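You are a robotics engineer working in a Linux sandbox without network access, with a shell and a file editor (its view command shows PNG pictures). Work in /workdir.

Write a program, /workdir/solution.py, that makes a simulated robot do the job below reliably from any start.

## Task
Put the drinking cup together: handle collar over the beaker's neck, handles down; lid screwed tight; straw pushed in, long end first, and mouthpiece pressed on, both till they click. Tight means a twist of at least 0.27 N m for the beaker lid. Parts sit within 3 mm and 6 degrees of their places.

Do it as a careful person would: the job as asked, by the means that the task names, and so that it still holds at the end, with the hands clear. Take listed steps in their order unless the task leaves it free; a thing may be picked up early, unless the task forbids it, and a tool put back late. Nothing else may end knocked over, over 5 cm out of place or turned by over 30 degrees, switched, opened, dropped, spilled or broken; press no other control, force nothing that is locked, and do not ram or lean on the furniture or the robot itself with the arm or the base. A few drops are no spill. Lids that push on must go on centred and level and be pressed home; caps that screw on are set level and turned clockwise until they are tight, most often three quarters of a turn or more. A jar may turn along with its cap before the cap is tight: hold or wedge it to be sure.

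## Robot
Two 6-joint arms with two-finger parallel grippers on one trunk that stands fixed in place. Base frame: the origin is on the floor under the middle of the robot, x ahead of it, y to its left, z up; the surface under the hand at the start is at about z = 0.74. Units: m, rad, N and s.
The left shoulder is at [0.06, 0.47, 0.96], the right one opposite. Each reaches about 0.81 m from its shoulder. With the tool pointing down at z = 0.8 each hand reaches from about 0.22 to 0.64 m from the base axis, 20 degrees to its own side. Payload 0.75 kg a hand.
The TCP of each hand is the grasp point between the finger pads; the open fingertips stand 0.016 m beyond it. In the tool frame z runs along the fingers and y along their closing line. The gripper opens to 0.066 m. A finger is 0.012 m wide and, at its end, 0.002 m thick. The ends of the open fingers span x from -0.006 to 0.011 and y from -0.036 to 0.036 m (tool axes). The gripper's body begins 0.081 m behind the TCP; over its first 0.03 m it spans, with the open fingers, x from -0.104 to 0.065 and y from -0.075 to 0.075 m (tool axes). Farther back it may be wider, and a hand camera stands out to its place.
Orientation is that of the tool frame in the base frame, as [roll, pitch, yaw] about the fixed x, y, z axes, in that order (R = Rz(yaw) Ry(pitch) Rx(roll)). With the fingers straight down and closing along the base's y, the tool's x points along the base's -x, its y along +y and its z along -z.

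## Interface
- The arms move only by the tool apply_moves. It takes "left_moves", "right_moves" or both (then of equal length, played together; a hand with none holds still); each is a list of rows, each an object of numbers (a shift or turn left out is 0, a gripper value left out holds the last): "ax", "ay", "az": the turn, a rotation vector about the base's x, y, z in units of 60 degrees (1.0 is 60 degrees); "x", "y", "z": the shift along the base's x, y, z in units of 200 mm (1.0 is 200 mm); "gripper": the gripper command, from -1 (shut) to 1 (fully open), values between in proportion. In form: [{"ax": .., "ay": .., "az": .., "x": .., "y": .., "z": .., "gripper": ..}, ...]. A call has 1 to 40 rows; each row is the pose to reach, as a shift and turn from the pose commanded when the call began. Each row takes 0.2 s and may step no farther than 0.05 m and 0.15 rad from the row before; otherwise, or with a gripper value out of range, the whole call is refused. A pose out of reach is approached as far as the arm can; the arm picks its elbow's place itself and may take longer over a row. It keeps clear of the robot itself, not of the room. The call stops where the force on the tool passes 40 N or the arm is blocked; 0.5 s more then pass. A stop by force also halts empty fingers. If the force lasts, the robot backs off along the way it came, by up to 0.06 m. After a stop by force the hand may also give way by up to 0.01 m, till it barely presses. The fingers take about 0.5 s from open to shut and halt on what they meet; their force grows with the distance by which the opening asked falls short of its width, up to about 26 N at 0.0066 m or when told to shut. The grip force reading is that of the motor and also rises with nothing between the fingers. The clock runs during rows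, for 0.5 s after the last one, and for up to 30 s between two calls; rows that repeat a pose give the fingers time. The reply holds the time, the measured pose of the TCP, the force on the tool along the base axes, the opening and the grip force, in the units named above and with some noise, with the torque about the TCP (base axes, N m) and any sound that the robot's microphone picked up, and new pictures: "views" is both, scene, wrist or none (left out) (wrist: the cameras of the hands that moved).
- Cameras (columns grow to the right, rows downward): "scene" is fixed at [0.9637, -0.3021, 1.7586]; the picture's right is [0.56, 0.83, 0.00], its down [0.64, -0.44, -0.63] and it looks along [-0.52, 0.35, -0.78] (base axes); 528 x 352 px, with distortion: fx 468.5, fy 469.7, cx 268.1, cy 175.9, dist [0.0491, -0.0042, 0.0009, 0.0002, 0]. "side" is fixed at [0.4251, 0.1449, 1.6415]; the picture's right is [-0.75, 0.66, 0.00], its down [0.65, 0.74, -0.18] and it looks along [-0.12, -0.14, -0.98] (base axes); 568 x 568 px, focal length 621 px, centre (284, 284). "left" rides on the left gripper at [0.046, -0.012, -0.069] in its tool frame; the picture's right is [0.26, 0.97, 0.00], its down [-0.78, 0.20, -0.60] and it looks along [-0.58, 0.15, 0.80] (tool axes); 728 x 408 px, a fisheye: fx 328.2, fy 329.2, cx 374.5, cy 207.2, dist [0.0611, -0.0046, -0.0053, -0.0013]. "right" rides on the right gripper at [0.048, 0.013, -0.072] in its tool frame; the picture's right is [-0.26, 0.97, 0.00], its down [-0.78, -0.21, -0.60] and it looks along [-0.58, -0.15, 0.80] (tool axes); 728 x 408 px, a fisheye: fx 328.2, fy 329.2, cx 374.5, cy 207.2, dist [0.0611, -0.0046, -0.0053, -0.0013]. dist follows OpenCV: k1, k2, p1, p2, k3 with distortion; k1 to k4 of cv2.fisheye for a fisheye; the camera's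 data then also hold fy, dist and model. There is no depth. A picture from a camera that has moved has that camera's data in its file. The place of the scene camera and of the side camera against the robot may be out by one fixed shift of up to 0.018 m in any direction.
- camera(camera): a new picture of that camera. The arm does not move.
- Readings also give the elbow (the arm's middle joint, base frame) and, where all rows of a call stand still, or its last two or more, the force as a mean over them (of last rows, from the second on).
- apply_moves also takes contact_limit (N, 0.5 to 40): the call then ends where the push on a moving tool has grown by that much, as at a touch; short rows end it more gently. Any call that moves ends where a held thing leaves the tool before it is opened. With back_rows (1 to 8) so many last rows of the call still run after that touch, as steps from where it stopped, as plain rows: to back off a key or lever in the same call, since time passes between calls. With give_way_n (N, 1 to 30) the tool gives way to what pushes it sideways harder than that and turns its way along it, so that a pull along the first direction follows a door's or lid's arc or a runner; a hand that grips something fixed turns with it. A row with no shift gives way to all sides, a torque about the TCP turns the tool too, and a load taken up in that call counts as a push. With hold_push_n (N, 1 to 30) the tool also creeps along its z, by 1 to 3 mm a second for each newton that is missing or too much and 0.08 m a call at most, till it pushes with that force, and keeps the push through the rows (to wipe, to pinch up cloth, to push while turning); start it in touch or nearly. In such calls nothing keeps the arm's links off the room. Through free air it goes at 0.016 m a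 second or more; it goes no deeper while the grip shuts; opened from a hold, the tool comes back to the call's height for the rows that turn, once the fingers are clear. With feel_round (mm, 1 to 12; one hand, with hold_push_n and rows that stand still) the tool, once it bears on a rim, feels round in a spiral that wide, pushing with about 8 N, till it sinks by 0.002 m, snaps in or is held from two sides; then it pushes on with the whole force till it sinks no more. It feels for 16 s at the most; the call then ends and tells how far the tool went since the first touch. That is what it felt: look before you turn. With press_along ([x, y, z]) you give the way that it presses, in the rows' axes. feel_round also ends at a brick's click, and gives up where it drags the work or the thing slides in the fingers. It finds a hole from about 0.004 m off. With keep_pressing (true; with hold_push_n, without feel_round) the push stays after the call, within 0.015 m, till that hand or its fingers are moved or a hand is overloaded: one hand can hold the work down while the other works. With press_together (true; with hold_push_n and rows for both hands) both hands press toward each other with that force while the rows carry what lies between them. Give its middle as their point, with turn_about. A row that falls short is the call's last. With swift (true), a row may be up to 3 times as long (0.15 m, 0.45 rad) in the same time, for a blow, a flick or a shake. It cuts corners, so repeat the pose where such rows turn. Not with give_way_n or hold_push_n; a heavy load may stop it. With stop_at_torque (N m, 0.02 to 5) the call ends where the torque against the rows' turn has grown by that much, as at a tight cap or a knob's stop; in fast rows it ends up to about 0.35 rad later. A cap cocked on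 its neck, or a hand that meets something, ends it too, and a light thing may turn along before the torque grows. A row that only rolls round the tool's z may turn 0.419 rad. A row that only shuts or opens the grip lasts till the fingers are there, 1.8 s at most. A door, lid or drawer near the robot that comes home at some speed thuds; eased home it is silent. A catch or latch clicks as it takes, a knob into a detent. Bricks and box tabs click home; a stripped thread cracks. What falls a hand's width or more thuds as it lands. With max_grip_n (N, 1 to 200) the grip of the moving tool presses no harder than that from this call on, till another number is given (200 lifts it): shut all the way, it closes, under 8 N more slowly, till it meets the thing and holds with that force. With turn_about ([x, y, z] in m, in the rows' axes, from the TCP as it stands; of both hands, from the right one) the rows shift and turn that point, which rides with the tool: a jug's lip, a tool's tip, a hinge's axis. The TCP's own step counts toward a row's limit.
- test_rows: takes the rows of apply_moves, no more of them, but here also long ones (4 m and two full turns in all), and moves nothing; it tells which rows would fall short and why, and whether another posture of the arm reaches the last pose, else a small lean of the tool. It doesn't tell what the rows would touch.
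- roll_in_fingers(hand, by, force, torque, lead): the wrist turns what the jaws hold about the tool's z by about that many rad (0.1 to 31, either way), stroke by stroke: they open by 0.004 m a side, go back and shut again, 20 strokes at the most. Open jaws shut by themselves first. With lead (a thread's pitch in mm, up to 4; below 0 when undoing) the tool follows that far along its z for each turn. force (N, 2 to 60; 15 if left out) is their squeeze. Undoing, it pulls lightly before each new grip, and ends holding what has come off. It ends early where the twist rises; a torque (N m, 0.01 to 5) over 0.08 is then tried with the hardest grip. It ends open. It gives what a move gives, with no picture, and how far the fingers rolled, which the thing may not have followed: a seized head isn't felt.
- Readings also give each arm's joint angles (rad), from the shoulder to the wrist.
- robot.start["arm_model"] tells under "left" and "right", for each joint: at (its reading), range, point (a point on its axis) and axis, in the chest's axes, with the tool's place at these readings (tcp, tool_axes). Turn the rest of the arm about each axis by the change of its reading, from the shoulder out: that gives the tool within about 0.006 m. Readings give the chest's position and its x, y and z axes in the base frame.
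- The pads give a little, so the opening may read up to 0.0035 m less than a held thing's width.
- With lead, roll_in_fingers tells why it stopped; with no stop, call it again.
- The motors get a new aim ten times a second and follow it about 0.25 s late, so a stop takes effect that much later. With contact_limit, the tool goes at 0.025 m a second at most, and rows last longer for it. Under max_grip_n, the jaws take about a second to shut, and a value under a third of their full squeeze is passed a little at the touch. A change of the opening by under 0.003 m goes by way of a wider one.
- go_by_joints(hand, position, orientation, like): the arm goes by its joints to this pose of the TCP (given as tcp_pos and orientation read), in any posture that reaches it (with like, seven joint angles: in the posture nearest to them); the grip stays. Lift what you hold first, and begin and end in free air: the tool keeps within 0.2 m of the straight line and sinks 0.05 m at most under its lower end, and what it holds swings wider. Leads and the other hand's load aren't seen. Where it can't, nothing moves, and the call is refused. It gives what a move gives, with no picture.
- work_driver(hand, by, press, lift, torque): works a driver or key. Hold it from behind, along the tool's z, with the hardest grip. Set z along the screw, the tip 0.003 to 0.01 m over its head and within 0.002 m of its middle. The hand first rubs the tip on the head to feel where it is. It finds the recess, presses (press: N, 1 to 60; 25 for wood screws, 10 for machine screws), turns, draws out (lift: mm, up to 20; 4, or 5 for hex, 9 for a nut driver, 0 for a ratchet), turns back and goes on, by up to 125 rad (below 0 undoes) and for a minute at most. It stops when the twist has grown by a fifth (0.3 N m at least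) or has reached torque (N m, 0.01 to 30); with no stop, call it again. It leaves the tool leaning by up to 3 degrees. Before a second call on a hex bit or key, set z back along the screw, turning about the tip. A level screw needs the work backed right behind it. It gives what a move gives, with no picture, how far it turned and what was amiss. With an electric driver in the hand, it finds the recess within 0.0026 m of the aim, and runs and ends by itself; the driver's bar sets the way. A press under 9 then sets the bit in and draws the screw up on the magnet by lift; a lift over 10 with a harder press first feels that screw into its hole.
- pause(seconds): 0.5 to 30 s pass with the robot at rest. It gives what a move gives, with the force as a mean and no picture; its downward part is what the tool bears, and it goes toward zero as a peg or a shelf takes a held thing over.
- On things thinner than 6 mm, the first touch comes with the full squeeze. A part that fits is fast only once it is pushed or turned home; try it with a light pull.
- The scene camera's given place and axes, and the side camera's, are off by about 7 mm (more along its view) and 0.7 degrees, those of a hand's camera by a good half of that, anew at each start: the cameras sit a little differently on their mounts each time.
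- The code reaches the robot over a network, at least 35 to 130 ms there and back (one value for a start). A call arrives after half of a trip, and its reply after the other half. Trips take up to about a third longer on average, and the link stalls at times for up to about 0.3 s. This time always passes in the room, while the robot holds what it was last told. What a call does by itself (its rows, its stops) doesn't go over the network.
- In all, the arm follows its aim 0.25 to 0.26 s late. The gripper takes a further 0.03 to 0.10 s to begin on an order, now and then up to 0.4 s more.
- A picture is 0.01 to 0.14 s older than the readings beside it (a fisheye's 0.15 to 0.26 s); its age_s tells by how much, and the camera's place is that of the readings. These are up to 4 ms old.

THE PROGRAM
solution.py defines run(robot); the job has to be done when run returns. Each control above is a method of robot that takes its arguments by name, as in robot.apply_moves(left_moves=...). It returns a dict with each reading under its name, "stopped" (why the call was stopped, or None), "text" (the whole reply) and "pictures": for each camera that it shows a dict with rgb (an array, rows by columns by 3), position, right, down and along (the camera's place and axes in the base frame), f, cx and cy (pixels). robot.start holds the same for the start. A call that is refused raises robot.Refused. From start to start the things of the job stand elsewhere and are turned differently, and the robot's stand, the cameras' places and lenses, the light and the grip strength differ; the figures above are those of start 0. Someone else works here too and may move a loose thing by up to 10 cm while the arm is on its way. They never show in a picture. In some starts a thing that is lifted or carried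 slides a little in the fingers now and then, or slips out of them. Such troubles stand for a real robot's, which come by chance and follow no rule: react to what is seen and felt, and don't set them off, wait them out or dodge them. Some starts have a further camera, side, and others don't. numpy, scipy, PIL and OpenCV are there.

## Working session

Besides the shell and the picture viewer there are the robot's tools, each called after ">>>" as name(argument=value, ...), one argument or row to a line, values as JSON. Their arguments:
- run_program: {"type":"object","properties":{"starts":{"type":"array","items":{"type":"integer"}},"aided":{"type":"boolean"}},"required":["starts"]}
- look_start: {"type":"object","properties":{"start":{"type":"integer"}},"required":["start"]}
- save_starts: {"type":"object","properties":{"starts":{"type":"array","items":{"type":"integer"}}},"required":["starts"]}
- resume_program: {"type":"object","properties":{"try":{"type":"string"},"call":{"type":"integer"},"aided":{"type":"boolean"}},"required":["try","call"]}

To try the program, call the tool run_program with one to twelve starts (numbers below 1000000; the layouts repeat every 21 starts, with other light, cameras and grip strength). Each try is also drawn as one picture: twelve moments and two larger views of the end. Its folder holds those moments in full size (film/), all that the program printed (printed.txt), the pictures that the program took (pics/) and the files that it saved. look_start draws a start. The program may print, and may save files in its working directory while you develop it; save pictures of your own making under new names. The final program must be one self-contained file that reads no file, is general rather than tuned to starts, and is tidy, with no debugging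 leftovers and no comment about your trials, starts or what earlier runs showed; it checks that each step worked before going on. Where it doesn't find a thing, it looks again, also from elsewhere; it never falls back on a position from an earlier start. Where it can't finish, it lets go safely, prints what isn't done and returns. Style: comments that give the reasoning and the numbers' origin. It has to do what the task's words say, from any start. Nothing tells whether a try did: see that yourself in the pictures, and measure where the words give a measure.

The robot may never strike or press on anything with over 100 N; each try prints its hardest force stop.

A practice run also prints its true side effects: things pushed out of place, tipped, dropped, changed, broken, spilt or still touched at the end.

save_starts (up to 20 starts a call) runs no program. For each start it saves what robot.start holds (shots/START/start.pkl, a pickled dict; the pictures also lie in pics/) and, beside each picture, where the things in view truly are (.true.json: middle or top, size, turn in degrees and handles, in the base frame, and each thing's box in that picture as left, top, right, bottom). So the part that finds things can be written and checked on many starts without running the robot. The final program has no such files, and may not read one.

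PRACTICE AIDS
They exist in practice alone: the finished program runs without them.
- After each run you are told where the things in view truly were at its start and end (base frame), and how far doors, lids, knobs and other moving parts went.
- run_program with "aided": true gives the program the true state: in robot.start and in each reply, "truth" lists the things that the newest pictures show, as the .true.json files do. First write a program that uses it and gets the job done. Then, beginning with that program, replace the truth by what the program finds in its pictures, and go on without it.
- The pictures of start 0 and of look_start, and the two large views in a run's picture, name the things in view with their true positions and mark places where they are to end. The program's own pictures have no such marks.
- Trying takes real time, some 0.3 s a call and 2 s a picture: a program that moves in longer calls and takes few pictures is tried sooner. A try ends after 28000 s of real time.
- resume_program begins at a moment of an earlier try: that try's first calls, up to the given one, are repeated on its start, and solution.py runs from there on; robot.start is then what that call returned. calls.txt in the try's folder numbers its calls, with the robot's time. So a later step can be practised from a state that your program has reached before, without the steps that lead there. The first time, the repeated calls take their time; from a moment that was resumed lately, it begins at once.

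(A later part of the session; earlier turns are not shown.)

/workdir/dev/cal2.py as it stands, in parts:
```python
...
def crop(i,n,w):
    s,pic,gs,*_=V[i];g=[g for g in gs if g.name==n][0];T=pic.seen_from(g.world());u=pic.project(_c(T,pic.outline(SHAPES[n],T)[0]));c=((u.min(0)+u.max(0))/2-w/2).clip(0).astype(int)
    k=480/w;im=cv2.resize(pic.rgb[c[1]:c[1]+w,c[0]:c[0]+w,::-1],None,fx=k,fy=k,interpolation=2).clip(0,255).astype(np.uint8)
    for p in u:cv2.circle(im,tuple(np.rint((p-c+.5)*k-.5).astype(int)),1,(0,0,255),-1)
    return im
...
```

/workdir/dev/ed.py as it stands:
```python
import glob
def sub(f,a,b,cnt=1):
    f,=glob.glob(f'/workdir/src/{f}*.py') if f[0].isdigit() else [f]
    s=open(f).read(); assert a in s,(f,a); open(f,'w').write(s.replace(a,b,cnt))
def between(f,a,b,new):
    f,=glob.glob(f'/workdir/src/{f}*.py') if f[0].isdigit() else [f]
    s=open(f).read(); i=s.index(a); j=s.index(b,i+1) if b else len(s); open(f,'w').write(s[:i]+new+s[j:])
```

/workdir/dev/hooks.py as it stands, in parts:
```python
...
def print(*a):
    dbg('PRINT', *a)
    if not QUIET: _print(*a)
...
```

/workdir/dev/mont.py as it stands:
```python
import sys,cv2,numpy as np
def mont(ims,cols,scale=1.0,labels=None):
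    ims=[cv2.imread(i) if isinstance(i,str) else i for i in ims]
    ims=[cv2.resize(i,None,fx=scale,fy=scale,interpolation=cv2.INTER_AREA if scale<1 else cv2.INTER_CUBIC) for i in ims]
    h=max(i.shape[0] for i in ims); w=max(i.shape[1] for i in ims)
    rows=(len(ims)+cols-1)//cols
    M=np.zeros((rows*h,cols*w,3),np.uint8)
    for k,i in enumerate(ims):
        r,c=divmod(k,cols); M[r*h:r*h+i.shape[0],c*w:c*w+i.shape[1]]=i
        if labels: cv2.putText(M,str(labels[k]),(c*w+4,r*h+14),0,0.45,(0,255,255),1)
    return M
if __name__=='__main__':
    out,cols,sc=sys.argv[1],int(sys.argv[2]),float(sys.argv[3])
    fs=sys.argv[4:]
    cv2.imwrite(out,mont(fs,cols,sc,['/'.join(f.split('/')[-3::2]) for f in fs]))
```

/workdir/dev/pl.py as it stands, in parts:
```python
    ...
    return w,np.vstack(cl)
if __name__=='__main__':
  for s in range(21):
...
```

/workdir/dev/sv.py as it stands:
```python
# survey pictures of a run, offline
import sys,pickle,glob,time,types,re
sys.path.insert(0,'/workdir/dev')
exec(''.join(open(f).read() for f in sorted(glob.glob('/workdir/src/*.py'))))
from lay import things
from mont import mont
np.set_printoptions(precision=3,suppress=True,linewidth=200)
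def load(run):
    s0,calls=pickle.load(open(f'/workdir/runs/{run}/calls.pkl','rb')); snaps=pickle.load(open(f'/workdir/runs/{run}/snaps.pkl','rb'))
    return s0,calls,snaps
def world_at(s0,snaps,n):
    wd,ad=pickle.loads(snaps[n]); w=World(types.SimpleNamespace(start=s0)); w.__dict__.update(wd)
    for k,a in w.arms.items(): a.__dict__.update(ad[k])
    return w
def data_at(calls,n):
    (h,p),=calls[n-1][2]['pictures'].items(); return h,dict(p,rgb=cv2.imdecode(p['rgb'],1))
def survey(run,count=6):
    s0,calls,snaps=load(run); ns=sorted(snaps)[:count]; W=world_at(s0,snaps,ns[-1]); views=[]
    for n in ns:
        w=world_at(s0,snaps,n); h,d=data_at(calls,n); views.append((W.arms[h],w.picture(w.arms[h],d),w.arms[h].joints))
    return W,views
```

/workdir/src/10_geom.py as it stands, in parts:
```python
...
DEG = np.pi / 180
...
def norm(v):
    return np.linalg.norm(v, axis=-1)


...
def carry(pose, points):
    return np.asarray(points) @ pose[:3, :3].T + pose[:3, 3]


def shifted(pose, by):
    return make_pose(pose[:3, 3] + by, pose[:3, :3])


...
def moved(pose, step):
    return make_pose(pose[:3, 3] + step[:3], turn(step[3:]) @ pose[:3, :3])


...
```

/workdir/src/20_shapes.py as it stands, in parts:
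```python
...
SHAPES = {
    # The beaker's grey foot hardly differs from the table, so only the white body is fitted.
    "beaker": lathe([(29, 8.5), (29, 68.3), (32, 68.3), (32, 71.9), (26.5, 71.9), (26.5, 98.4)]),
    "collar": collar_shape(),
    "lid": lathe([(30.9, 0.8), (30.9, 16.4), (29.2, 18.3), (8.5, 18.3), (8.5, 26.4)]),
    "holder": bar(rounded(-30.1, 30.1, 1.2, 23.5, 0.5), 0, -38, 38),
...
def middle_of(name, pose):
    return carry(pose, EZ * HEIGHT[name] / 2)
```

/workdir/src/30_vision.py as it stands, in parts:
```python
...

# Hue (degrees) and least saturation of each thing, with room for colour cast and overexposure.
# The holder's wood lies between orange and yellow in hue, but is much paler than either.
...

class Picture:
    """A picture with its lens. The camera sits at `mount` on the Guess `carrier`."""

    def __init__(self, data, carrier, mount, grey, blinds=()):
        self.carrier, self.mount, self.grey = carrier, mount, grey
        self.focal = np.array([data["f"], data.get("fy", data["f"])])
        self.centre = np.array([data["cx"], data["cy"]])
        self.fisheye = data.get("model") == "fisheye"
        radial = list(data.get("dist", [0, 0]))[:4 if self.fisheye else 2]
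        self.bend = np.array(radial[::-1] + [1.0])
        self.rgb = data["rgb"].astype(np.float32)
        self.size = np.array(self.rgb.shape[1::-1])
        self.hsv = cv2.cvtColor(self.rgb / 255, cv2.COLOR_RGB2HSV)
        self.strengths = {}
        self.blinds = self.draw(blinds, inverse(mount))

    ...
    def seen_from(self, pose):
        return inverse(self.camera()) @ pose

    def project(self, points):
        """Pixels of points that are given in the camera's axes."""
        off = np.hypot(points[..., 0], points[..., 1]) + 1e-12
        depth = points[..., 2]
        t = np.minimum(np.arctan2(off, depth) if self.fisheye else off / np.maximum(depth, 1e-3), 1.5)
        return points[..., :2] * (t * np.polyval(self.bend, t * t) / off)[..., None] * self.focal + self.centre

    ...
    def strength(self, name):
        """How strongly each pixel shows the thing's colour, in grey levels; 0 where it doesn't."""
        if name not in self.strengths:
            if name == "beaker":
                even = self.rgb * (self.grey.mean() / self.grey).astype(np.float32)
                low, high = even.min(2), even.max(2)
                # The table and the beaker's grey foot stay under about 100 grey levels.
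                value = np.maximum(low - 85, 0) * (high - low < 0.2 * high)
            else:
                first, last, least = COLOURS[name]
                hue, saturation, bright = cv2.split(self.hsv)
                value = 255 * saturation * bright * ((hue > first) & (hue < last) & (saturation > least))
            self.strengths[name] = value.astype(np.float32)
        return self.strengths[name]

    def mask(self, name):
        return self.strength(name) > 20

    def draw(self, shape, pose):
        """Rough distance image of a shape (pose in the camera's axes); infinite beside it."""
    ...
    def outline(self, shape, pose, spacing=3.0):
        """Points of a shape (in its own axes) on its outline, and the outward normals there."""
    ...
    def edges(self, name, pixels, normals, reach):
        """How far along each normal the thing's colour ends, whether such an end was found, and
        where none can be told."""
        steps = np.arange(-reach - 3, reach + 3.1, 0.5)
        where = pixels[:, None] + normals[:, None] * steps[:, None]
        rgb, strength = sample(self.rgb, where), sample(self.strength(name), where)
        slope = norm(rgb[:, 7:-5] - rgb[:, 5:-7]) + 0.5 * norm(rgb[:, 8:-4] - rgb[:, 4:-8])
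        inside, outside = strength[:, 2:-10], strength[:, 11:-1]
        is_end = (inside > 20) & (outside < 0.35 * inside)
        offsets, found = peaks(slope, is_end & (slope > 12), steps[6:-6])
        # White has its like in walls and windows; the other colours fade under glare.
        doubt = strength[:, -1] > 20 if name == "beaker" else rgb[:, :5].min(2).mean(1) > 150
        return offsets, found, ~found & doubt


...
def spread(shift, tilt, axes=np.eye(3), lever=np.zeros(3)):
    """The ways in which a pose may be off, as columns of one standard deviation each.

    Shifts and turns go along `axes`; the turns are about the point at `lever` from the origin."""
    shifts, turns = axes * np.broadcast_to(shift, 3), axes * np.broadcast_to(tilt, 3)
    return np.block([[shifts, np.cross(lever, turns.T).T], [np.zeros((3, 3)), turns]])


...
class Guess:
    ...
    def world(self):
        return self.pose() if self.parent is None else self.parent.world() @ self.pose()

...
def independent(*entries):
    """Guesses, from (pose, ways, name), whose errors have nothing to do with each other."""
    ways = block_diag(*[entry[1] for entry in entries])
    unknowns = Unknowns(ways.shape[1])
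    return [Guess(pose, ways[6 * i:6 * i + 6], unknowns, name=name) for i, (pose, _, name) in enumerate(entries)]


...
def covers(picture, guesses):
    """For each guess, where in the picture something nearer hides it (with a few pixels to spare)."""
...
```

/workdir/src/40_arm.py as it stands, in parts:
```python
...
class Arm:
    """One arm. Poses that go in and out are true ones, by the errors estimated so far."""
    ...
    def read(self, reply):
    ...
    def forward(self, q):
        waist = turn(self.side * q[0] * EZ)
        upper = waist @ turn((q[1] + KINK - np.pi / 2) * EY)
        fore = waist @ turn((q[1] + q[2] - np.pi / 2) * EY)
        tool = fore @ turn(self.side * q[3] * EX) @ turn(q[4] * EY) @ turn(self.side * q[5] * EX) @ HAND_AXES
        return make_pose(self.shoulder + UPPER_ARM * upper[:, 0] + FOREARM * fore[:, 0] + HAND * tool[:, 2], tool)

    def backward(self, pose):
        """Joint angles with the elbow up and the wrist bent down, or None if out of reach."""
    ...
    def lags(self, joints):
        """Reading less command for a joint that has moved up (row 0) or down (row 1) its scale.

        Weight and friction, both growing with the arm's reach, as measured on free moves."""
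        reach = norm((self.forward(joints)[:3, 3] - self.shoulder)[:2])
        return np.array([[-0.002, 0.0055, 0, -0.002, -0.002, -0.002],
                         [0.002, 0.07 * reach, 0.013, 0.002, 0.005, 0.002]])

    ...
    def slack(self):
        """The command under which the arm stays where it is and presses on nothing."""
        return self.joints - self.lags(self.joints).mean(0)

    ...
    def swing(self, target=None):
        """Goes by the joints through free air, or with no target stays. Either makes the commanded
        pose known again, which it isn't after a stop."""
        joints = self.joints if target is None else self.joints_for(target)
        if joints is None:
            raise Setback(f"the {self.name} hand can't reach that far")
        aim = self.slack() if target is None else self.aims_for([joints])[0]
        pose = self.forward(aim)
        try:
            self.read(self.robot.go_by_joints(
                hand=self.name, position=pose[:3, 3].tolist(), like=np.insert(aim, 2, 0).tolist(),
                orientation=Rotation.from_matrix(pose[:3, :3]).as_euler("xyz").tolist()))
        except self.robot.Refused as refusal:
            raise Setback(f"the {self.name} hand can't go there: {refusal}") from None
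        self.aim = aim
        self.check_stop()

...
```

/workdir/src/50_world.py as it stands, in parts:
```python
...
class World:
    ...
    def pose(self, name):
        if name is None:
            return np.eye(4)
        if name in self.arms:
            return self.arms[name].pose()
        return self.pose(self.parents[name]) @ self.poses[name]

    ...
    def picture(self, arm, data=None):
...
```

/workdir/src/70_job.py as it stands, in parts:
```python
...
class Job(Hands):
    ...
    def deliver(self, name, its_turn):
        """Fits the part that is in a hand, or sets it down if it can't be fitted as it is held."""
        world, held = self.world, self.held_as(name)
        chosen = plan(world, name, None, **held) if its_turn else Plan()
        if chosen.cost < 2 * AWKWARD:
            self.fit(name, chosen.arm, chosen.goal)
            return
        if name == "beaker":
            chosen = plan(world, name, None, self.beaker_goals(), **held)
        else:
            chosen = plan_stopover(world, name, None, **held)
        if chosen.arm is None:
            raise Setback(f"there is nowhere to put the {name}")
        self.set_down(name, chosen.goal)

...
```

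View /tmp/a.png

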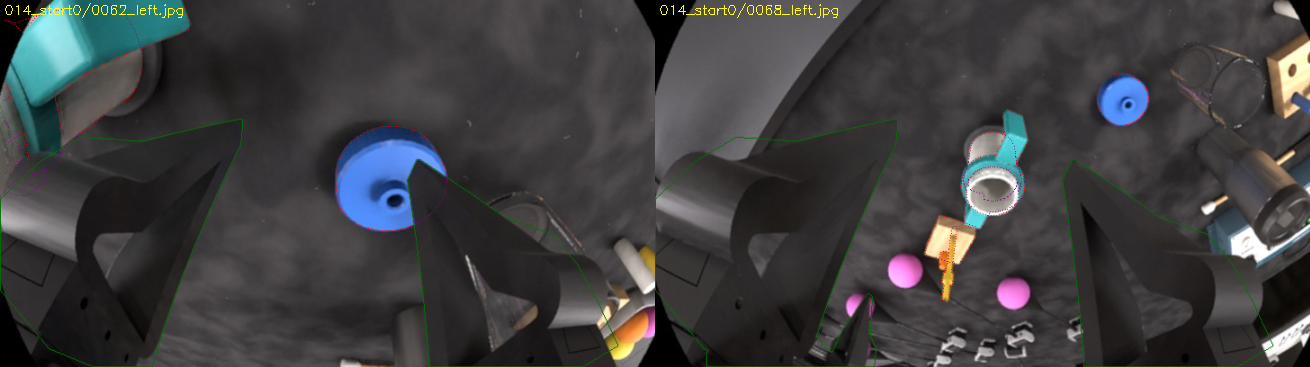

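```bash
cd /workdir && python3 dev/mont.py /tmp/a.png 2 0.95 runs/015_start4/ov/02{88,92}_right.jpg runs/015_start19/ov/02{24,79,88}_right.jpg runs/015_start7/ov/0052_left.jpg
```

```text
(no output)
```

View /tmp/a.png

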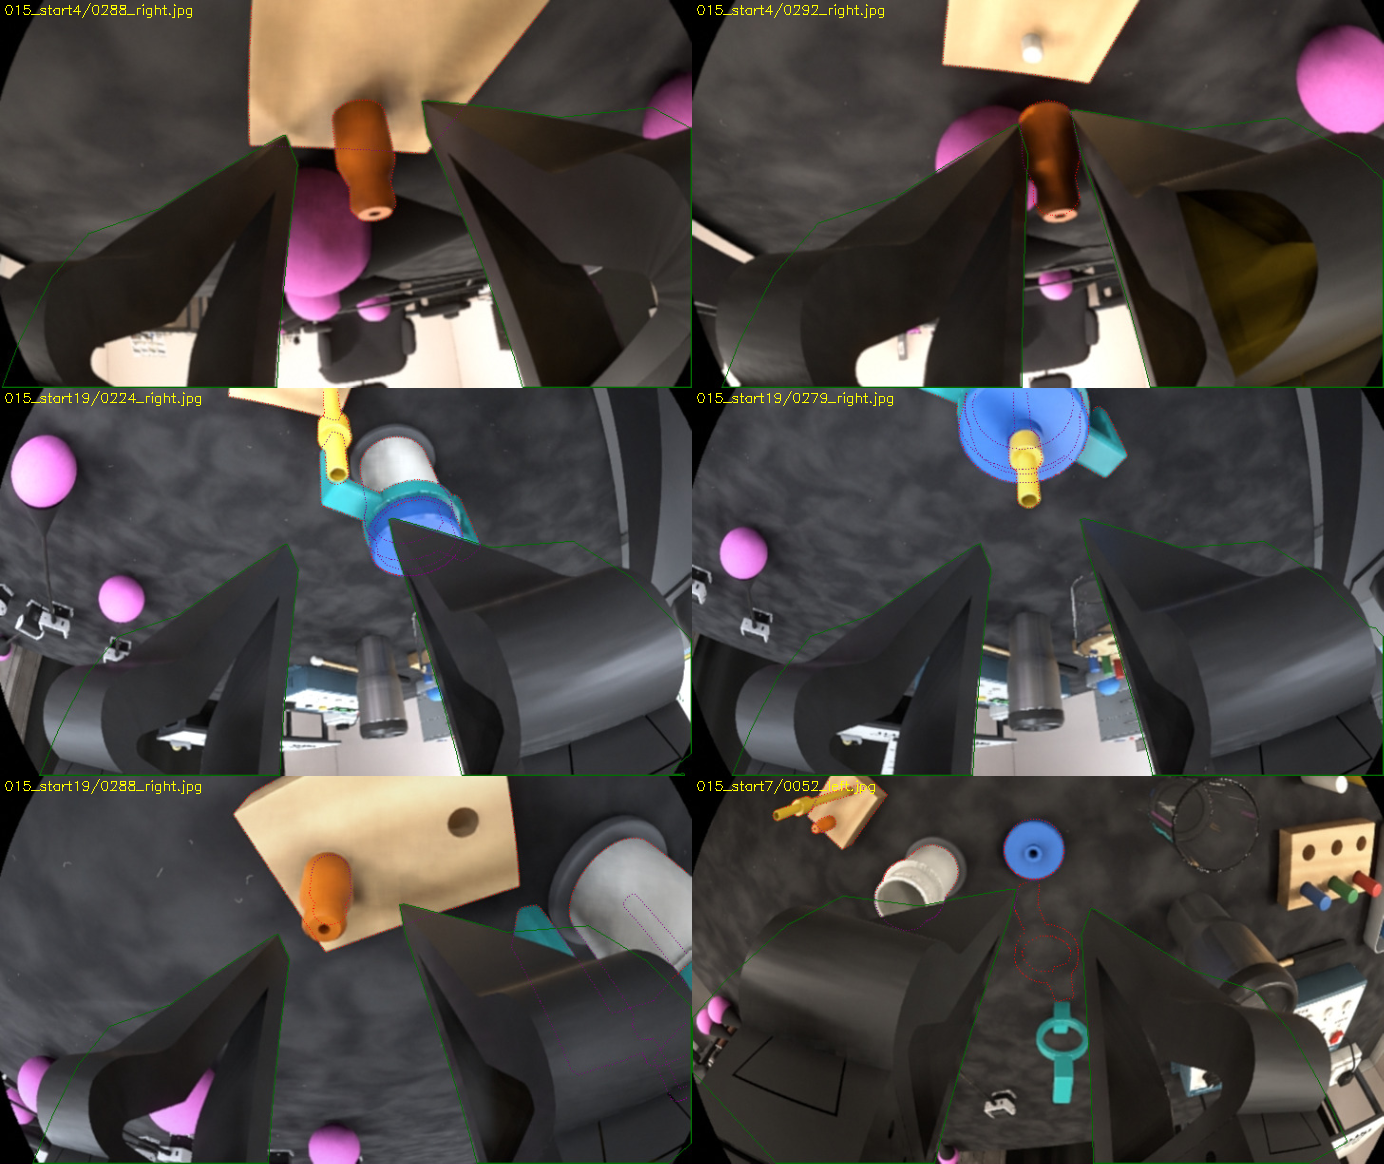

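```bash
cd /workdir && cat > dev/calls.py <<'E'
import sys,pickle,numpy as np
s0,calls=pickle.load(open(f'/workdir/runs/{sys.argv[1]}/calls.pkl','rb'))
names=sys.argv[4].split(',') if len(sys.argv)>4 else []
for n in range(int(sys.argv[2]),int(sys.argv[3])+1):
    k,kw,r=calls[n-1]; h=kw.get('hand') or kw.get('camera') or next(iter(kw)).split('_')[0]
    if h not in('left','right'): continue
    o=f'{n} {k[:5]} {h[0]} '+(f"{len(kw[h+'_moves'])}r " if k=='apply_moves' else f"to {np.round(kw['position'],3)} {np.round(np.delete(kw['like'],2),2)} " if k[0]=='g' else '')
    if isinstance(r,str): print(o,r); continue
    if k!='camera': o+=f"t{r['time']:.1f} {np.rint(np.array(r[h+'_tcp_pos'])*1e3).astype(int)} q{np.round(np.delete(r[h+'_joint angles'],2),2)} F{np.rint(r[h+'_contact_force']).astype(int)} g{r[h+'_finger_gap']*1e3:.1f}/{r[h+'_grip_force']:.0f} "
    else: o+=' '.join(f"{t['name'].split()[-1]}{t['centre']} y{t['yaw']} t{t['tilt']}" for t in r.get('truth') or [] if t['name'].split()[-1] in names and t['name']!='lid')
    o+=' '.join(l for l in r['text'].splitlines() if k!='camera' and not l.startswith(('time','left_','right_','chest','left joints','right joints','force stops')))
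    print(' '.join(o.split()))
E
python3 dev/calls.py 015_start7 43 48 collar;python3 dev/calls.py 015_start7 52 52 collar; python3 dev/calls.py 015_start15 21 21; python3 dev/calls.py 015_start15 35 38; python3 dev/calls.py 015_start4 363 365; python3 dev/calls.py 015_start4 214 226 straw | grep -v camer; python3 dev/mont.py /tmp/a.png 2 1 start0/pics/000_scene.png runs/015_start15/film/$(ls runs/015_start15/film | sed -n 8p); ls runs/015_start15/film
```

```text
43 apply l 2r t41.5 [625 164 802] q[ 0.47 0.91 1.08 0.14 0.66 -0.32] F[ 9 -4 0] g21.4/24
44 apply l 8r t43.7 [624 165 841] q[ 0.47 0.84 1.08 0.13 0.74 -0.3 ] F[ 2 -1 -6] g21.4/24
45 camer l collar[0.586, 0.195, 0.811] y-37.0 t0
46 apply l 5r t45.5 [622 166 902] q[ 0.47 0.76 1.02 0.11 0.87 -0.28] F[ 0 0 -5] g22.7/0
47 go_by l to [0.466 0.025 0.928] [ 0.85 0.56 1.3 -0.11 0.73 0.11] t46.7 [583 131 910] q[ 0.57 0.68 1.14 0.01 0.81 -0.1 ] F[-9 10 0] g0.1/12 stopped (left hand): the held thing left the tool; the commanded pose is now the measured one
48 go_by l to [0.585 0.129 0.928] [ 0.57 0.65 1.13 0.01 0.81 -0.1 ] t47.5 [584 131 910] q[ 0.57 0.68 1.14 0.02 0.81 -0.1 ] F[ 3 -2 -1] g0.1/13
52 camer l collar[0.694, 0.123, 0.806] y-19.0 t90
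21 go_by r to [ 0.361 -0.3 1.01 ] [ 0.54 -0.06 1.82 -0.05 1.34 0.09] t21.7 [ 362 -299 1002] q[ 0.55 -0.04 1.81 -0.05 1.34 0.09] F[6 4 1] g66.1/0
35 apply l 8r t36.5 [556 60 848] q[ 0.91 1.04 0.78 -0.86 1.16 1.54] F[ 1 -1 -5] g20.9/33
36 camer l
37 apply l 11r t39.6 [ 555 64 1029] q[ 0.92 0.74 0.84 -0.91 1.17 1.56] F[ 1 -1 -5] g20.9/32
38 go_by l to [0.383 0.056 1.032] [ 0.65  0.59  0.97  0.74  1.62 -1.6 ]  it found no way there; nothing moved
363 go_by r to [ 0.261 -0.053 0.798] [ 1.16 0.52 1.78 -0.14 0.67 0.63] t380.1 [258 -60 792] q[ 1.16 0.52 1.79 -0.14 0.67 0.63] F[-3 -6 1] g13.5/33
364 camer r
365 apply r 7r t382.6 [256 -61 777] q[ 1.2 0.52 1.91 -0.41 0.47 0.93] F[1 0 1] g13.5/33 right hand out of reach, approached as far as the arm can: row 7 (row 7: the arm would meet the robot's body; short by 0.005 m and 0.052 rad)
216 apply r 2r t239.7 [412 69 983] q[ 1.01 0.72 0.83 -0.06 1.06 0.09] F[ 6 10 -1] g6.6/34
217 apply r 2r t240.7 [413 68 986] q[ 1.01 0.7 0.84 -0.06 1.04 0.1 ] F[10 16 2] g6.6/32
218 apply r 2r t241.8 [413 68 980] q[ 1.01 0.7 0.87 -0.06 1.02 0.1 ] F[10 16 2] g6.6/33
219 apply r 2r t242.8 [413 68 981] q[ 1. 0.71 0.85 -0.05 1.04 0.09] F[ -8 -12 -4] g6.6/33
220 apply r 2r t243.9 [414 68 981] q[ 1. 0.72 0.83 -0.06 1.06 0.09] F[ -8 -13 -4] g6.6/33
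221 apply r 2r t245.1 [414 68 986] q[ 1. 0.71 0.84 -0.06 1.04 0.1 ] F[ 9 14 2] g6.6/32
224 apply r 2r t247.0 [413 68 983] q[ 1. 0.71 0.84 -0.06 1.05 0.1 ] F[-6 -8 0] g6.6/33
225 apply r 2r t248.0 [414 68 981] q[ 1. 0.72 0.83 -0.06 1.06 0.1 ] F[ -8 -14 -3] g6.6/33
226 apply r 2r t249.0 [415 70 990] q[ 1. 0.71 0.83 -0.06 1.05 0.1 ] F[11 15 3] g6.6/33
00_0s.png
01_9s.png
02_17s.png
03_25s.png
04_30s.png
05_37s.png
06_37s.png
07_42s.png
08_47s.png
09_53s.png
10_58s.png
11_62s.png
```

View /tmp/a.png

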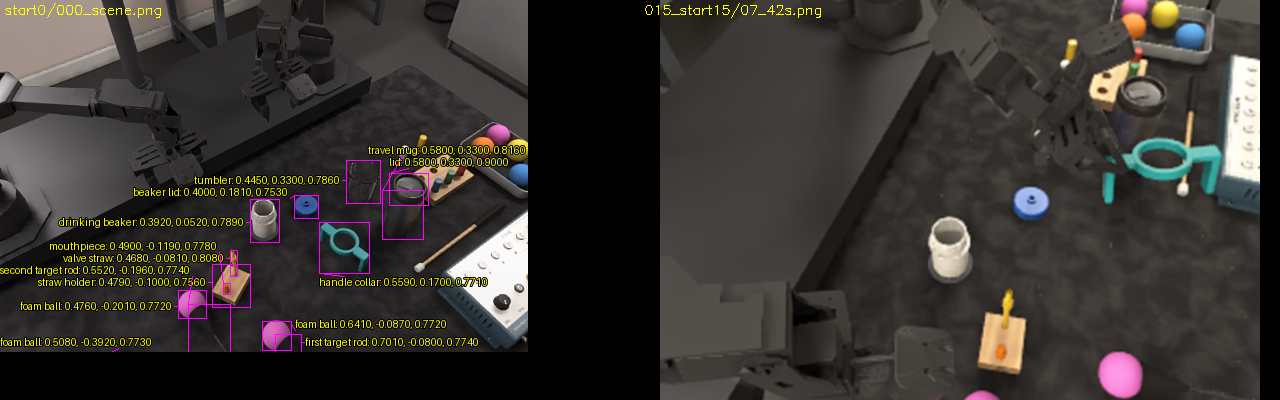

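```bash
cd /workdir && cat > dev/ds.py <<'E'
# dataset of looks: yields (run, n, world, pictures, guesses, ok names)
exec(open('/workdir/dev/sv.py').read())
TN = {'beaker': 'drinking beaker', 'collar': 'handle collar', 'lid': 'beaker lid', 'straw': 'valve straw', 'mouthpiece': 'mouthpiece', 'holder': 'straw holder'}
def looks(run,every=1,only=None):
    s0,calls,snaps=load(run)
    for n in sorted(snaps)[::every]:
        if only and n not in only: continue
        w=world_at(s0,snaps,n); pics={}; T={}
        for m in (n-1,n):
            if calls[m-1][0]=='camera' and (m==n or (m not in snaps and calls[m-1][1]['camera'] in w.arms)):
                h,d=data_at(calls,m); pics[h]=w.picture(w.arms[h],d); pics[h].carrier,=independent((w.arms[h].pose(),spread(0,0),None)); pics[h].data=d
                T.update({t['name']:t for t in calls[m-1][2].get('truth') or []})
        gs=independent(*[(w.pose(k),spread(0,0),k) for k in w.poses])
        ok={k for k in w.poses if TN[k] in T and norm(middle_of(k,w.pose(k))-T[TN[k]]['centre'])<.011}
        yield n,w,pics,gs,ok
E
cat > /tmp/c.py <<'E'
exec(open('/workdir/dev/ds.py').read())
D={k:[] for k in SHAPES}; rng=np.random.default_rng(0)
for run in sorted(glob.glob('/workdir/runs/01[45]*')):
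    run=run.split('/')[-1]
    for n,w,pics,gs,ok in looks(run,3):
        for h,p in pics.items():
            dr={g.name:np.isfinite(p.draw(SHAPES[g.name],p.seen_from(g.world()))).astype(np.uint8) for g in gs}
            for g,hid in zip(gs,covers(p,gs)):
                if g.name in ok:
                    m=(cv2.erode(dr[g.name],np.ones((5,5)))>0)&~hid
                    if g.name!='holder': m&=cv2.erode(dr[g.name],np.ones((9,9)))==0
                    px=p.rgb[m]
                    if len(px)>40: D[g.name].append(np.c_[px[rng.integers(len(px),size=150)],np.tile(p.grey,(150,1))])
    print(run,[np.round(a.grey).tolist() for a in w.arms.values()])
pickle.dump({k:np.vstack(v) for k,v in D.items()},open('/tmp/col.pkl','wb'))
E
OMP_NUM_THREADS=1 python3 /tmp/c.py; cat > /tmp/c2.py <<'E'
import pickle,cv2,numpy as np,sys
sys.path.insert(0,'/workdir/dev'); from mont import mont
D=pickle.load(open('/tmp/col.pkl','rb')); ims=[]
for wb in (0,1):
  for names,lo,hi in ((('holder','straw','mouthpiece'),0,80),(('lid','collar','beaker'),140,260)):
    im=np.zeros((100,160,3))
    for c,k in enumerate(names):
        x=D[k][:,:3]*((D[k][:,3:].mean(1,keepdims=True)/D[k][:,3:]) if wb else 1); x=np.where(D[k][:,:3]>250,255,x).clip(0,255)
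        h=cv2.cvtColor((x/255).astype(np.float32)[None],cv2.COLOR_RGB2HSV)[0]
        H=np.histogram2d(1-h[:,1],h[:,0],(100,160),((0,1),(lo,hi)))[0]; im[...,c]=np.log1p(H)/np.log1p(H.max())*255
        if not wb: print(k,'value pct',np.percentile(x.max(1),[1,5,25,50]).round(),'chroma',np.percentile(np.ptp(x,axis=1),[1,5,25,50]).round())
    im=cv2.resize(im.astype(np.uint8),None,fx=4,fy=4,interpolation=0)
    for v in range(lo,hi,10): x=int((v-lo)/(hi-lo)*640); cv2.line(im,(x,0),(x,400),(70,70,70)); cv2.putText(im,str(v),(x,395),0,.4,(255,255,255))
    for v in range(1,10): cv2.line(im,(0,400-v*40),(640,400-v*40),(70,70,70)); cv2.putText(im,str(v/10),(0,400-v*40),0,.4,(255,255,255))
    ims.append(im)
cv2.imwrite('/tmp/a.png',mont(ims,2))
E
python3 /tmp/c2.py
```

```text
014_start0 [[58.0, 56.0, 57.0], [63.0, 60.0, 61.0]]
014_start1 [[49.0, 44.0, 43.0], [64.0, 57.0, 55.0]]
014_start12 [[65.0, 66.0, 71.0], [68.0, 67.0, 71.0]]
015_start13 [[49.0, 46.0, 47.0], [53.0, 49.0, 48.0]]
015_start15 [[51.0, 48.0, 45.0], [62.0, 58.0, 55.0]]
015_start19 [[53.0, 51.0, 50.0], [60.0, 61.0, 65.0]]
015_start4 [[52.0, 49.0, 47.0], [61.0, 57.0, 55.0]]
015_start5 [[55.0, 51.0, 52.0], [48.0, 42.0, 40.0]]
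015_start7 [[55.0, 51.0, 48.0], [54.0, 52.0, 50.0]]
holder value pct [ 62. 105. 182. 235.] chroma [26. 36. 64. 79.]
straw value pct [  1. 116. 190. 219.] chroma [  1.  68. 131. 156.]
mouthpiece value pct [ 42. 102. 184. 219.] chroma [  4.  86. 149. 174.]
lid value pct [ 71.  97. 162. 199.] chroma [ 45.  61.  92. 115.]
collar value pct [ 48.  71. 112. 144.] chroma [24. 41. 70. 87.]
beaker value pct [ 64.  93. 141. 170.] chroma [ 0.  2.  8. 15.]
```

View /tmp/a.png

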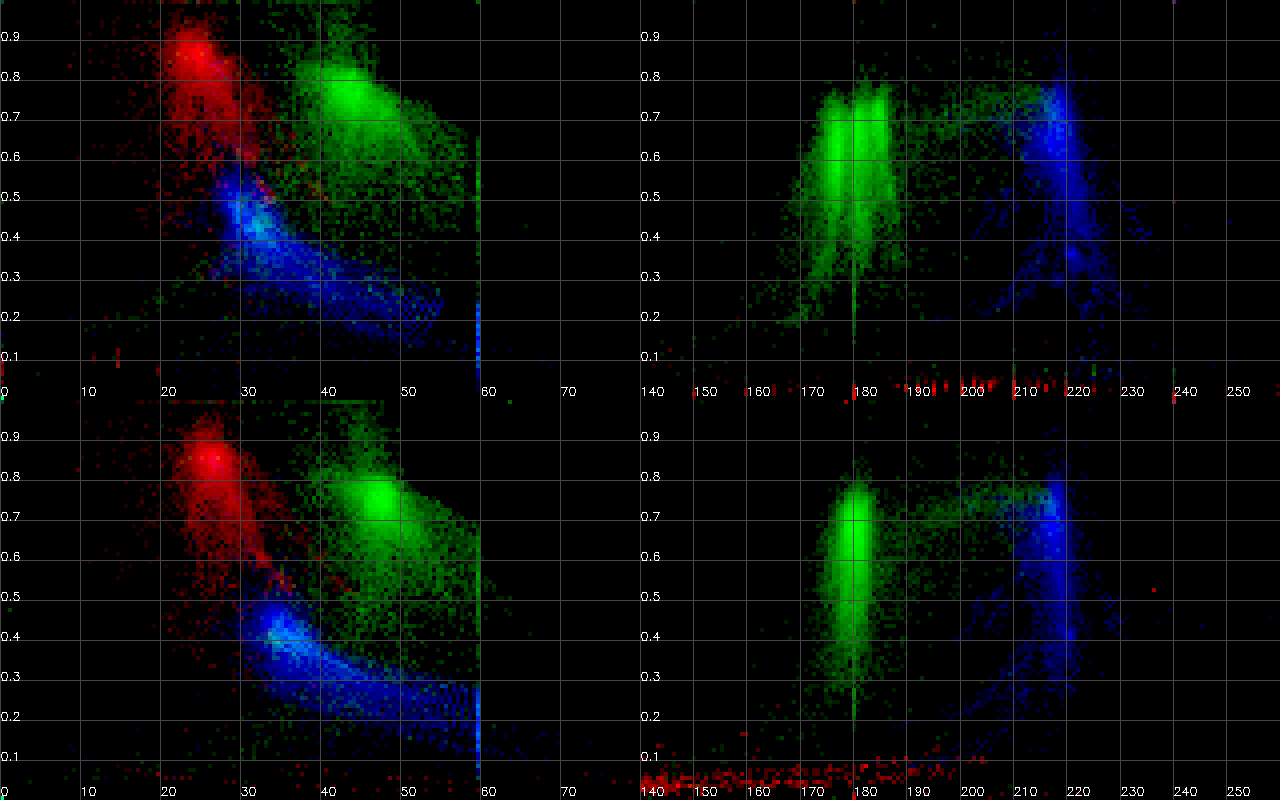

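```bash
cd /workdir && cat > dev/roc.py <<'E'
exec(open('/workdir/dev/ds.py').read())
def shares(pics,gs):
    o={g.name:[0,0] for g in gs}
    for p in pics.values():
        for g,hid in zip(gs,covers(p,gs)):
            pose=p.seen_from(g.world()); P,N=p.outline(SHAPES[g.name],pose)
            if not len(P): continue
            U=p.project(carry(pose,P)); free=~hid[tuple(np.rint(U).astype(int).T[::-1])]
            off,f,d=p.edges(g.name,U,N,2); o[g.name][0]+=(free&f&(abs(off)<1.3)).sum(); o[g.name][1]+=(free&~d).sum()
    return o
R=[];rng=np.random.default_rng(0)
for run in sys.argv[2:]:
    run=run.split('/')[-1]
    for n,w,pics,gs,ok in looks(run,int(sys.argv[1])):
        for k,(a,b) in shares(pics,gs).items():
            if k in ok and b>=12: R.append((k,1,a,b,run,n))
        if n%3==0:
            a=rng.uniform(0,6.28); g2=independent(*[(shifted(w.pose(k),.025*np.array([np.cos(a),np.sin(a),0])),spread(0,0),k) for k in w.poses])
            for k,(a,b) in shares(pics,g2).items():
                if k in ok and b>=30: R.append((k,0,a,b,run,n))
for k in SHAPES:
    P=sorted([r for r in R if r[0]==k and r[1]],key=lambda r:r[2]/r[3]); N=[r[2]/r[3] for r in R if r[0]==k and not r[1]]
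    print(k[:3],len(P),'sup',sum(r[2] for r in P),'pos',np.percentile([r[2]/r[3] for r in P],[1,5,25]).round(2),'neg',np.percentile(N,[90,99]).round(2),[f'{r[4].replace("_start","/")}:{r[5]} {r[2]}/{r[3]}' for r in P if r[3]>=30][:3])
E
export OMP_NUM_THREADS=1; python3 dev/roc.py 2 runs/01[45]* > /tmp/r0.txt & sleep 3; python3 - <<'E'
exec(open('/workdir/dev/ed.py').read())
between('30','# Hue (degrees)','class Picture','''# The colours of each thing once grey is evened out, from deep shade to overexposure, as a polygon
# of (hue in degrees, saturation in percent). Drawn round the histograms of their pixels.
COLOURS = {
    "lid": ((203, 24), (235, 24), (235, 100), (203, 100)),
    "collar": ((165, 22), (196, 22), (196, 100), (165, 100)),
    "mouthpiece": ((6, 45), (26, 45), (32, 57), (36, 60), (35, 100), (6, 100)),
    "straw": ((36, 100), (38, 57), (43, 44), (52, 38), (66, 33), (66, 100)),
    "holder": ((27, 18), (28, 45), (33, 55), (38, 55), (43, 42), (52, 36), (63, 32), (63, 10), (45, 14)),
    "ball": ((285, 20), (340, 20), (340, 100), (285, 100)),
}
PALETTES = {name: cv2.fillPoly(np.zeros((101, 361), np.uint8), [np.int32(corners)], 1)
            for name, corners in COLOURS.items()}
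FAINT = 13  # Grey levels of colour that the pictures' grain stays under.


''')
sub('30','''        self.hsv = cv2.cvtColor(self.rgb / 255, cv2.COLOR_RGB2HSV)
''','''        even = np.where(self.rgb > 250, 1, np.minimum(self.rgb * grey.mean() / grey / 255, 1))
        self.hsv = cv2.cvtColor(even.astype(np.float32), cv2.COLOR_RGB2HSV)
''')
between('30','            if name == "beaker":\n                even','            self.strengths[name] = value','''            hue, saturation, bright = cv2.split(self.hsv)
            if name == "beaker":  # The table and the beaker's grey foot stay under about 100 grey levels.
                value = np.maximum(255 * bright * (1 - saturation) - 85, 0) * (saturation < 0.2)
            else:
                value = 255 * bright * saturation * PALETTES[name][np.int32(100 * saturation), np.int32(hue)]
''')
sub('30','return self.strength(name) > 20','return self.strength(name) > FAINT')
sub('30','(inside > 20)','(inside > FAINT)')
sub('30','''        # White has its like in walls and windows; the other colours fade under glare.
        doubt = strength[:, -1] > 20 if name == "beaker" else rgb[:, :5].min(2).mean(1) > 150
''','''        # White has its like in walls and windows, other colours fade under glare, and all in deep shade.
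        doubt = strength[:, -1] > FAINT if name == "beaker" else rgb[:, :5].min(2).mean(1) > 150
        doubt |= rgb[:, 4:9].max(2).min(1) < 25
''')
sub('30','self.carrier, self.mount, self.grey = carrier, mount, grey','self.carrier, self.mount = carrier, mount')
E
python3 dev/roc.py 2 runs/01[45]*; wait; echo; cat /tmp/r0.txt
```

```text
bea 174 sup 11481 pos [0.39 0.69 0.88] neg [0.08 0.28] ['015/4:196 16/47', '015/13:202 19/35', '015/13:285 43/70']
col 208 sup 39753 pos [0.69 0.84 0.92] neg [0.06 0.16] ['015/15:61 26/108', '015/4:77 18/50', '015/4:191 53/77']
lid 192 sup 29028 pos [0.75 0.89 0.96] neg [0.06 0.11] ['014/1:219 70/86', '014/12:48 57/70', '015/13:291 50/58']
hol 172 sup 13862 pos [0.62 0.9  0.99] neg [0.09 0.43] ['015/15:61 0/56', '015/13:30 35/58', '014/12:384 49/78']
str 146 sup 16005 pos [0.77 0.84 0.91] neg [0.03 0.06] ['015/15:61 32/48', '014/12:69 87/110', '015/4:32 72/89']
mou 128 sup 6041 pos [0.28 0.8  0.93] neg [0.07 0.16] ['015/4:292 25/70', '014/12:62 27/43', '015/13:311 38/52']

bea 174 sup 11259 pos [0.3  0.6  0.83] neg [0.08 0.24] ['015/4:196 16/47', '015/13:202 14/35', '015/13:285 41/75']
col 208 sup 39087 pos [0.68 0.83 0.89] neg [0.05 0.1 ] ['015/15:61 26/148', '015/4:77 16/56', '015/4:191 52/77']
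lid 192 sup 28607 pos [0.73 0.88 0.96] neg [0.06 0.09] ['015/15:32 23/30', '014/1:219 65/83', '014/12:48 60/70']
hol 171 sup 13583 pos [0.72 0.92 0.99] neg [0.06 0.41] ['015/15:61 0/56', '015/13:25 34/42', '015/13:30 48/58']
str 148 sup 15027 pos [0.11 0.65 0.8 ] neg [0.03 0.06] ['014/1:16 7/30', '015/19:232 81/132', '015/19:239 78/121']
mou 128 sup 5493 pos [0.21 0.56 0.77] neg [0.06 0.15] ['015/4:292 20/71', '015/13:311 27/52', '015/19:228 19/31']
```

```bash
cd /workdir && cat > dev/crop.py <<'E'
# crop.py run:n:name ...   zoomed crops with edge verdicts
exec(open('/workdir/dev/ds.py').read())
ims=[];lab=[]
for a in sys.argv[1:]:
    run,n,name=a.split(':'); run=run.replace('/','_start'); name,=[k for k in SHAPES if k.startswith(name)]
    for n,w,pics,gs,ok in looks(run,1,[int(n)]):
        for h,p in pics.items():
            g,hid=[x for x in zip(gs,covers(p,gs)) if x[0].name==name][0]
            pose=p.seen_from(g.world()); P,N=p.outline(SHAPES[name],pose)
            if not len(P): continue
            U=p.project(carry(pose,P)); free=~hid[tuple(np.rint(U).astype(int).T[::-1])]; off,f,d=p.edges(name,U,N,2)
            if free.sum()<5: continue
            lo=np.maximum(U.min(0)-25,0).astype(int); hi=(U.max(0)+25).astype(int); c=p.rgb[lo[1]:hi[1],lo[0]:hi[0],::-1].astype(np.uint8); k=330/max(c.shape)
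            c=cv2.resize(c,None,fx=k,fy=k,interpolation=cv2.INTER_CUBIC)
            for u,fr,ff,dd in zip(U,free,f&(abs(off)<1.3),d):
                if fr: cv2.circle(c,tuple(((u-lo+.5)*k).astype(int)),1,(0,255,0) if ff else (255,128,0) if dd else (0,0,255),-1)
            ims.append(c); lab.append(a+h[0])
cv2.imwrite('/tmp/a.png',mont(ims,4,1,lab))
E
OMP_NUM_THREADS=1 python3 dev/crop.py 015/4:292:mou 015/4:77:col 015/4:196:bea 015/15:61:col 015/13:202:bea
```

```text
(no output)
```

View /tmp/a.png

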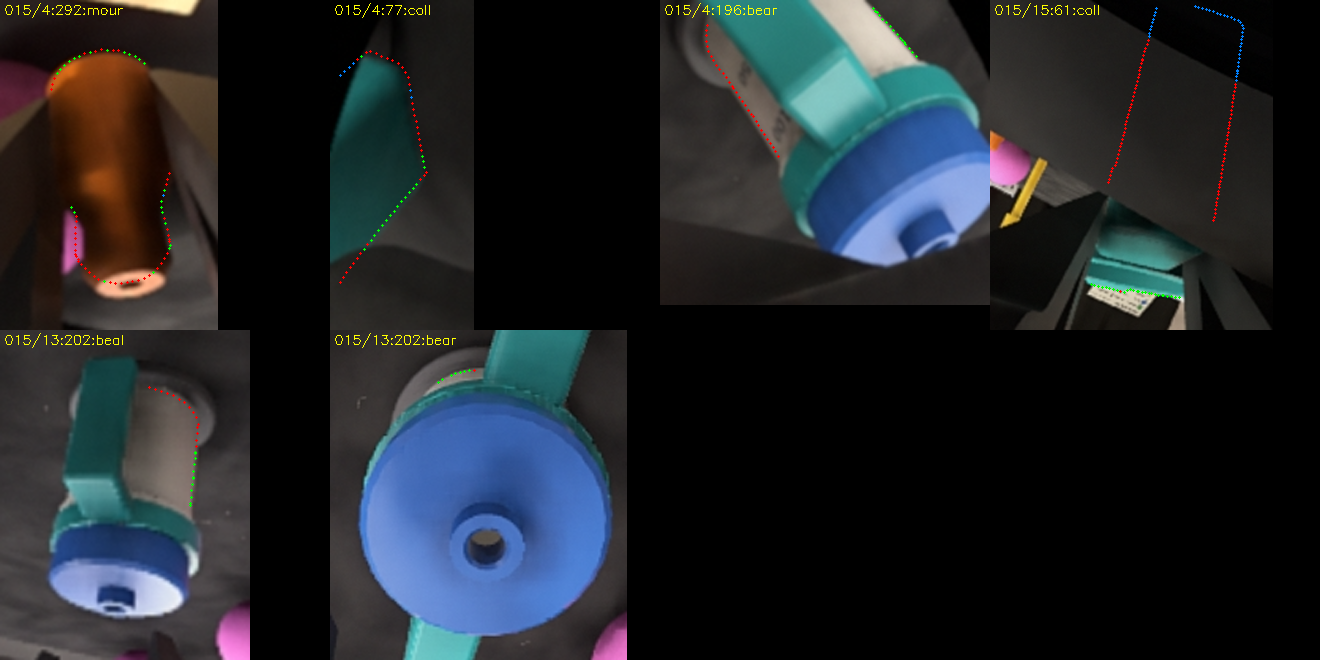

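```bash
cd /workdir && cat > dev/lag.py <<'E'
exec(open('/workdir/dev/sv.py').read())
def moves(run):
    s0,calls,snaps=load(run); r=types.SimpleNamespace(start=s0); A={h:Arm(r,h) for h in('left','right')}
    for n,(k,kw,rep) in enumerate(calls,1):
        if k=='camera' or isinstance(rep,str): continue
        h=kw.get('hand') or next(iter(kw)).split('_')[0]; a=A[h]; q0=a.joints.copy(); aims=[a.aim]
        if k=='go_by_joints': aims.append(np.delete(kw['like'],2))
        else:
            o=a.forward(a.aim)
            for row in kw[h+'_moves']: aims.append(a.backward(moved(o,np.array([row[c] for c in("x","y","z","ax","ay","az")])*np.repeat([.2,60*DEG],3))))
        a.read(rep); a.aim=aims[-1]
        if rep['stopped'] or 'out of reach' in rep['text']: a.aim=a.slack(); continue
        yield n,k,a,q0,np.array(aims)
if __name__=='__main__':
  for run in sys.argv[1:]:
    run=run.split('/')[-1]; D={}
    for n,k,a,q0,aims in moves(run):
        d=a.joints-q0; L=a.lags(a.joints)
        for j in (0,1,2,4):
            if abs(d[j])>.002 and (aims[-1,j]-aims[-2,j])*d[j]>0: D.setdefault((a.name,j,int(d[j]<0),int(abs(d[j])<.02)),[]).append(a.joints[j]-a.aim[j]-L[int(d[j]<0),j])
    for h in('left','right'):
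        print(run[:3]+run[9:].rjust(3),h[0],' | '.join(' '.join(f'{np.median(D.get((h,j,s,sm),[0]))*1e3:+3.0f}' for sm in(0,1) for s in(0,1)) for j in(0,1,2,4)))
E
echo "per joint (0,1,2,4): residual mrad for big-up big-down small-up small-down"; OMP_NUM_THREADS=1 python3 dev/lag.py runs/01[45]*
```

```text
per joint (0,1,2,4): residual mrad for big-up big-down small-up small-down
014  0 l  +2  -1  +0  -1 |  -1  +0  -1  -2 |  +2  +4  +0  -2 |  -3  -2  +1  -1
014  0 r  +1  -0  -2  +0 |  -0  -4  +1  -4 |  -1  +3  +1  +4 |  -1  +1  +1  -3
014  1 l  +2  -2  +0  -1 |  -2  -2  +2  -1 |  -0  +4  +0  +1 |  +1  -1  +1  -2
014  1 r  +1  +1  +0  +0 |  -1  -1  +1  -2 |  -1  +6  -3  +4 |  -6  +1  +1  +1
014 12 l  +1  -1  +0  +0 |  +1  -2  +1  -1 |  +0  +4  -0  -1 |  -4  +1  +1  +1
014 12 r  +1  -1  +1  +0 |  -1  -2  +2  -4 |  +1  +3  +2  -2 |  -2  -1  +2  -3
015 13 l  +2  -1  +0  +0 |  -0  -4  +1  -3 |  +3  +2  +2  +0 |  +1  -0  +3  -1
015 13 r  +0  -0  -0  -0 |  -3  -2  -0  +0 |  -2  +5  -2  -0 |  -4  -2  +2  -1
015 15 l  +5  -2  -0  +1 |  +4  -1  +4  -1 |  +1 +10  +5  -4 |  +1  -3  +6  +1
015 15 r  -1  +1  +0  +0 |  +1  -3  +0  +0 |  -0  +0  +1  +0 |  +1  +1  +0  +0
015 19 l  +2  -0  +2  -0 |  -1  +1  -1  +1 |  +1  +3  +1  -1 |  -1  -1  +1  -2
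015 19 r  -1  -0  +1  -1 |  -2  -1  -0  -1 |  -1  +0  -0  +0 |  -2  +3  +1  -2
015  4 l  +0  -0  +0  -1 |  -1  -2  +1  -2 |  +1  +2  +1  -2 |  -1  -1  +4  -2
015  4 r  +2  -0  -1  +1 |  -1  -4  +1  -4 |  +1  +3  +2  +4 |  -2  -0  -0  -3
015  5 l  -1  -1  -2  +0 |  -1  -4  -0  -2 |  +1  +3  +5  -0 |  -2  -1  +6  -1
015  5 r  +1  -1  -0  -0 |  +0  -1  +0  -2 |  +0  +6  +0  +2 |  -3  -2  +0  -1
015  7 l  +1  -0  +0  +0 |  -1  -2  +2  -1 |  -1  +5  +2  -2 |  -2  +1  +0  -3
015  7 r  +2  -1  +0  -0 |  -1  -1  +4  +0 |  -2  +6  +0  +0 |  -3  +0  +4  -3
```

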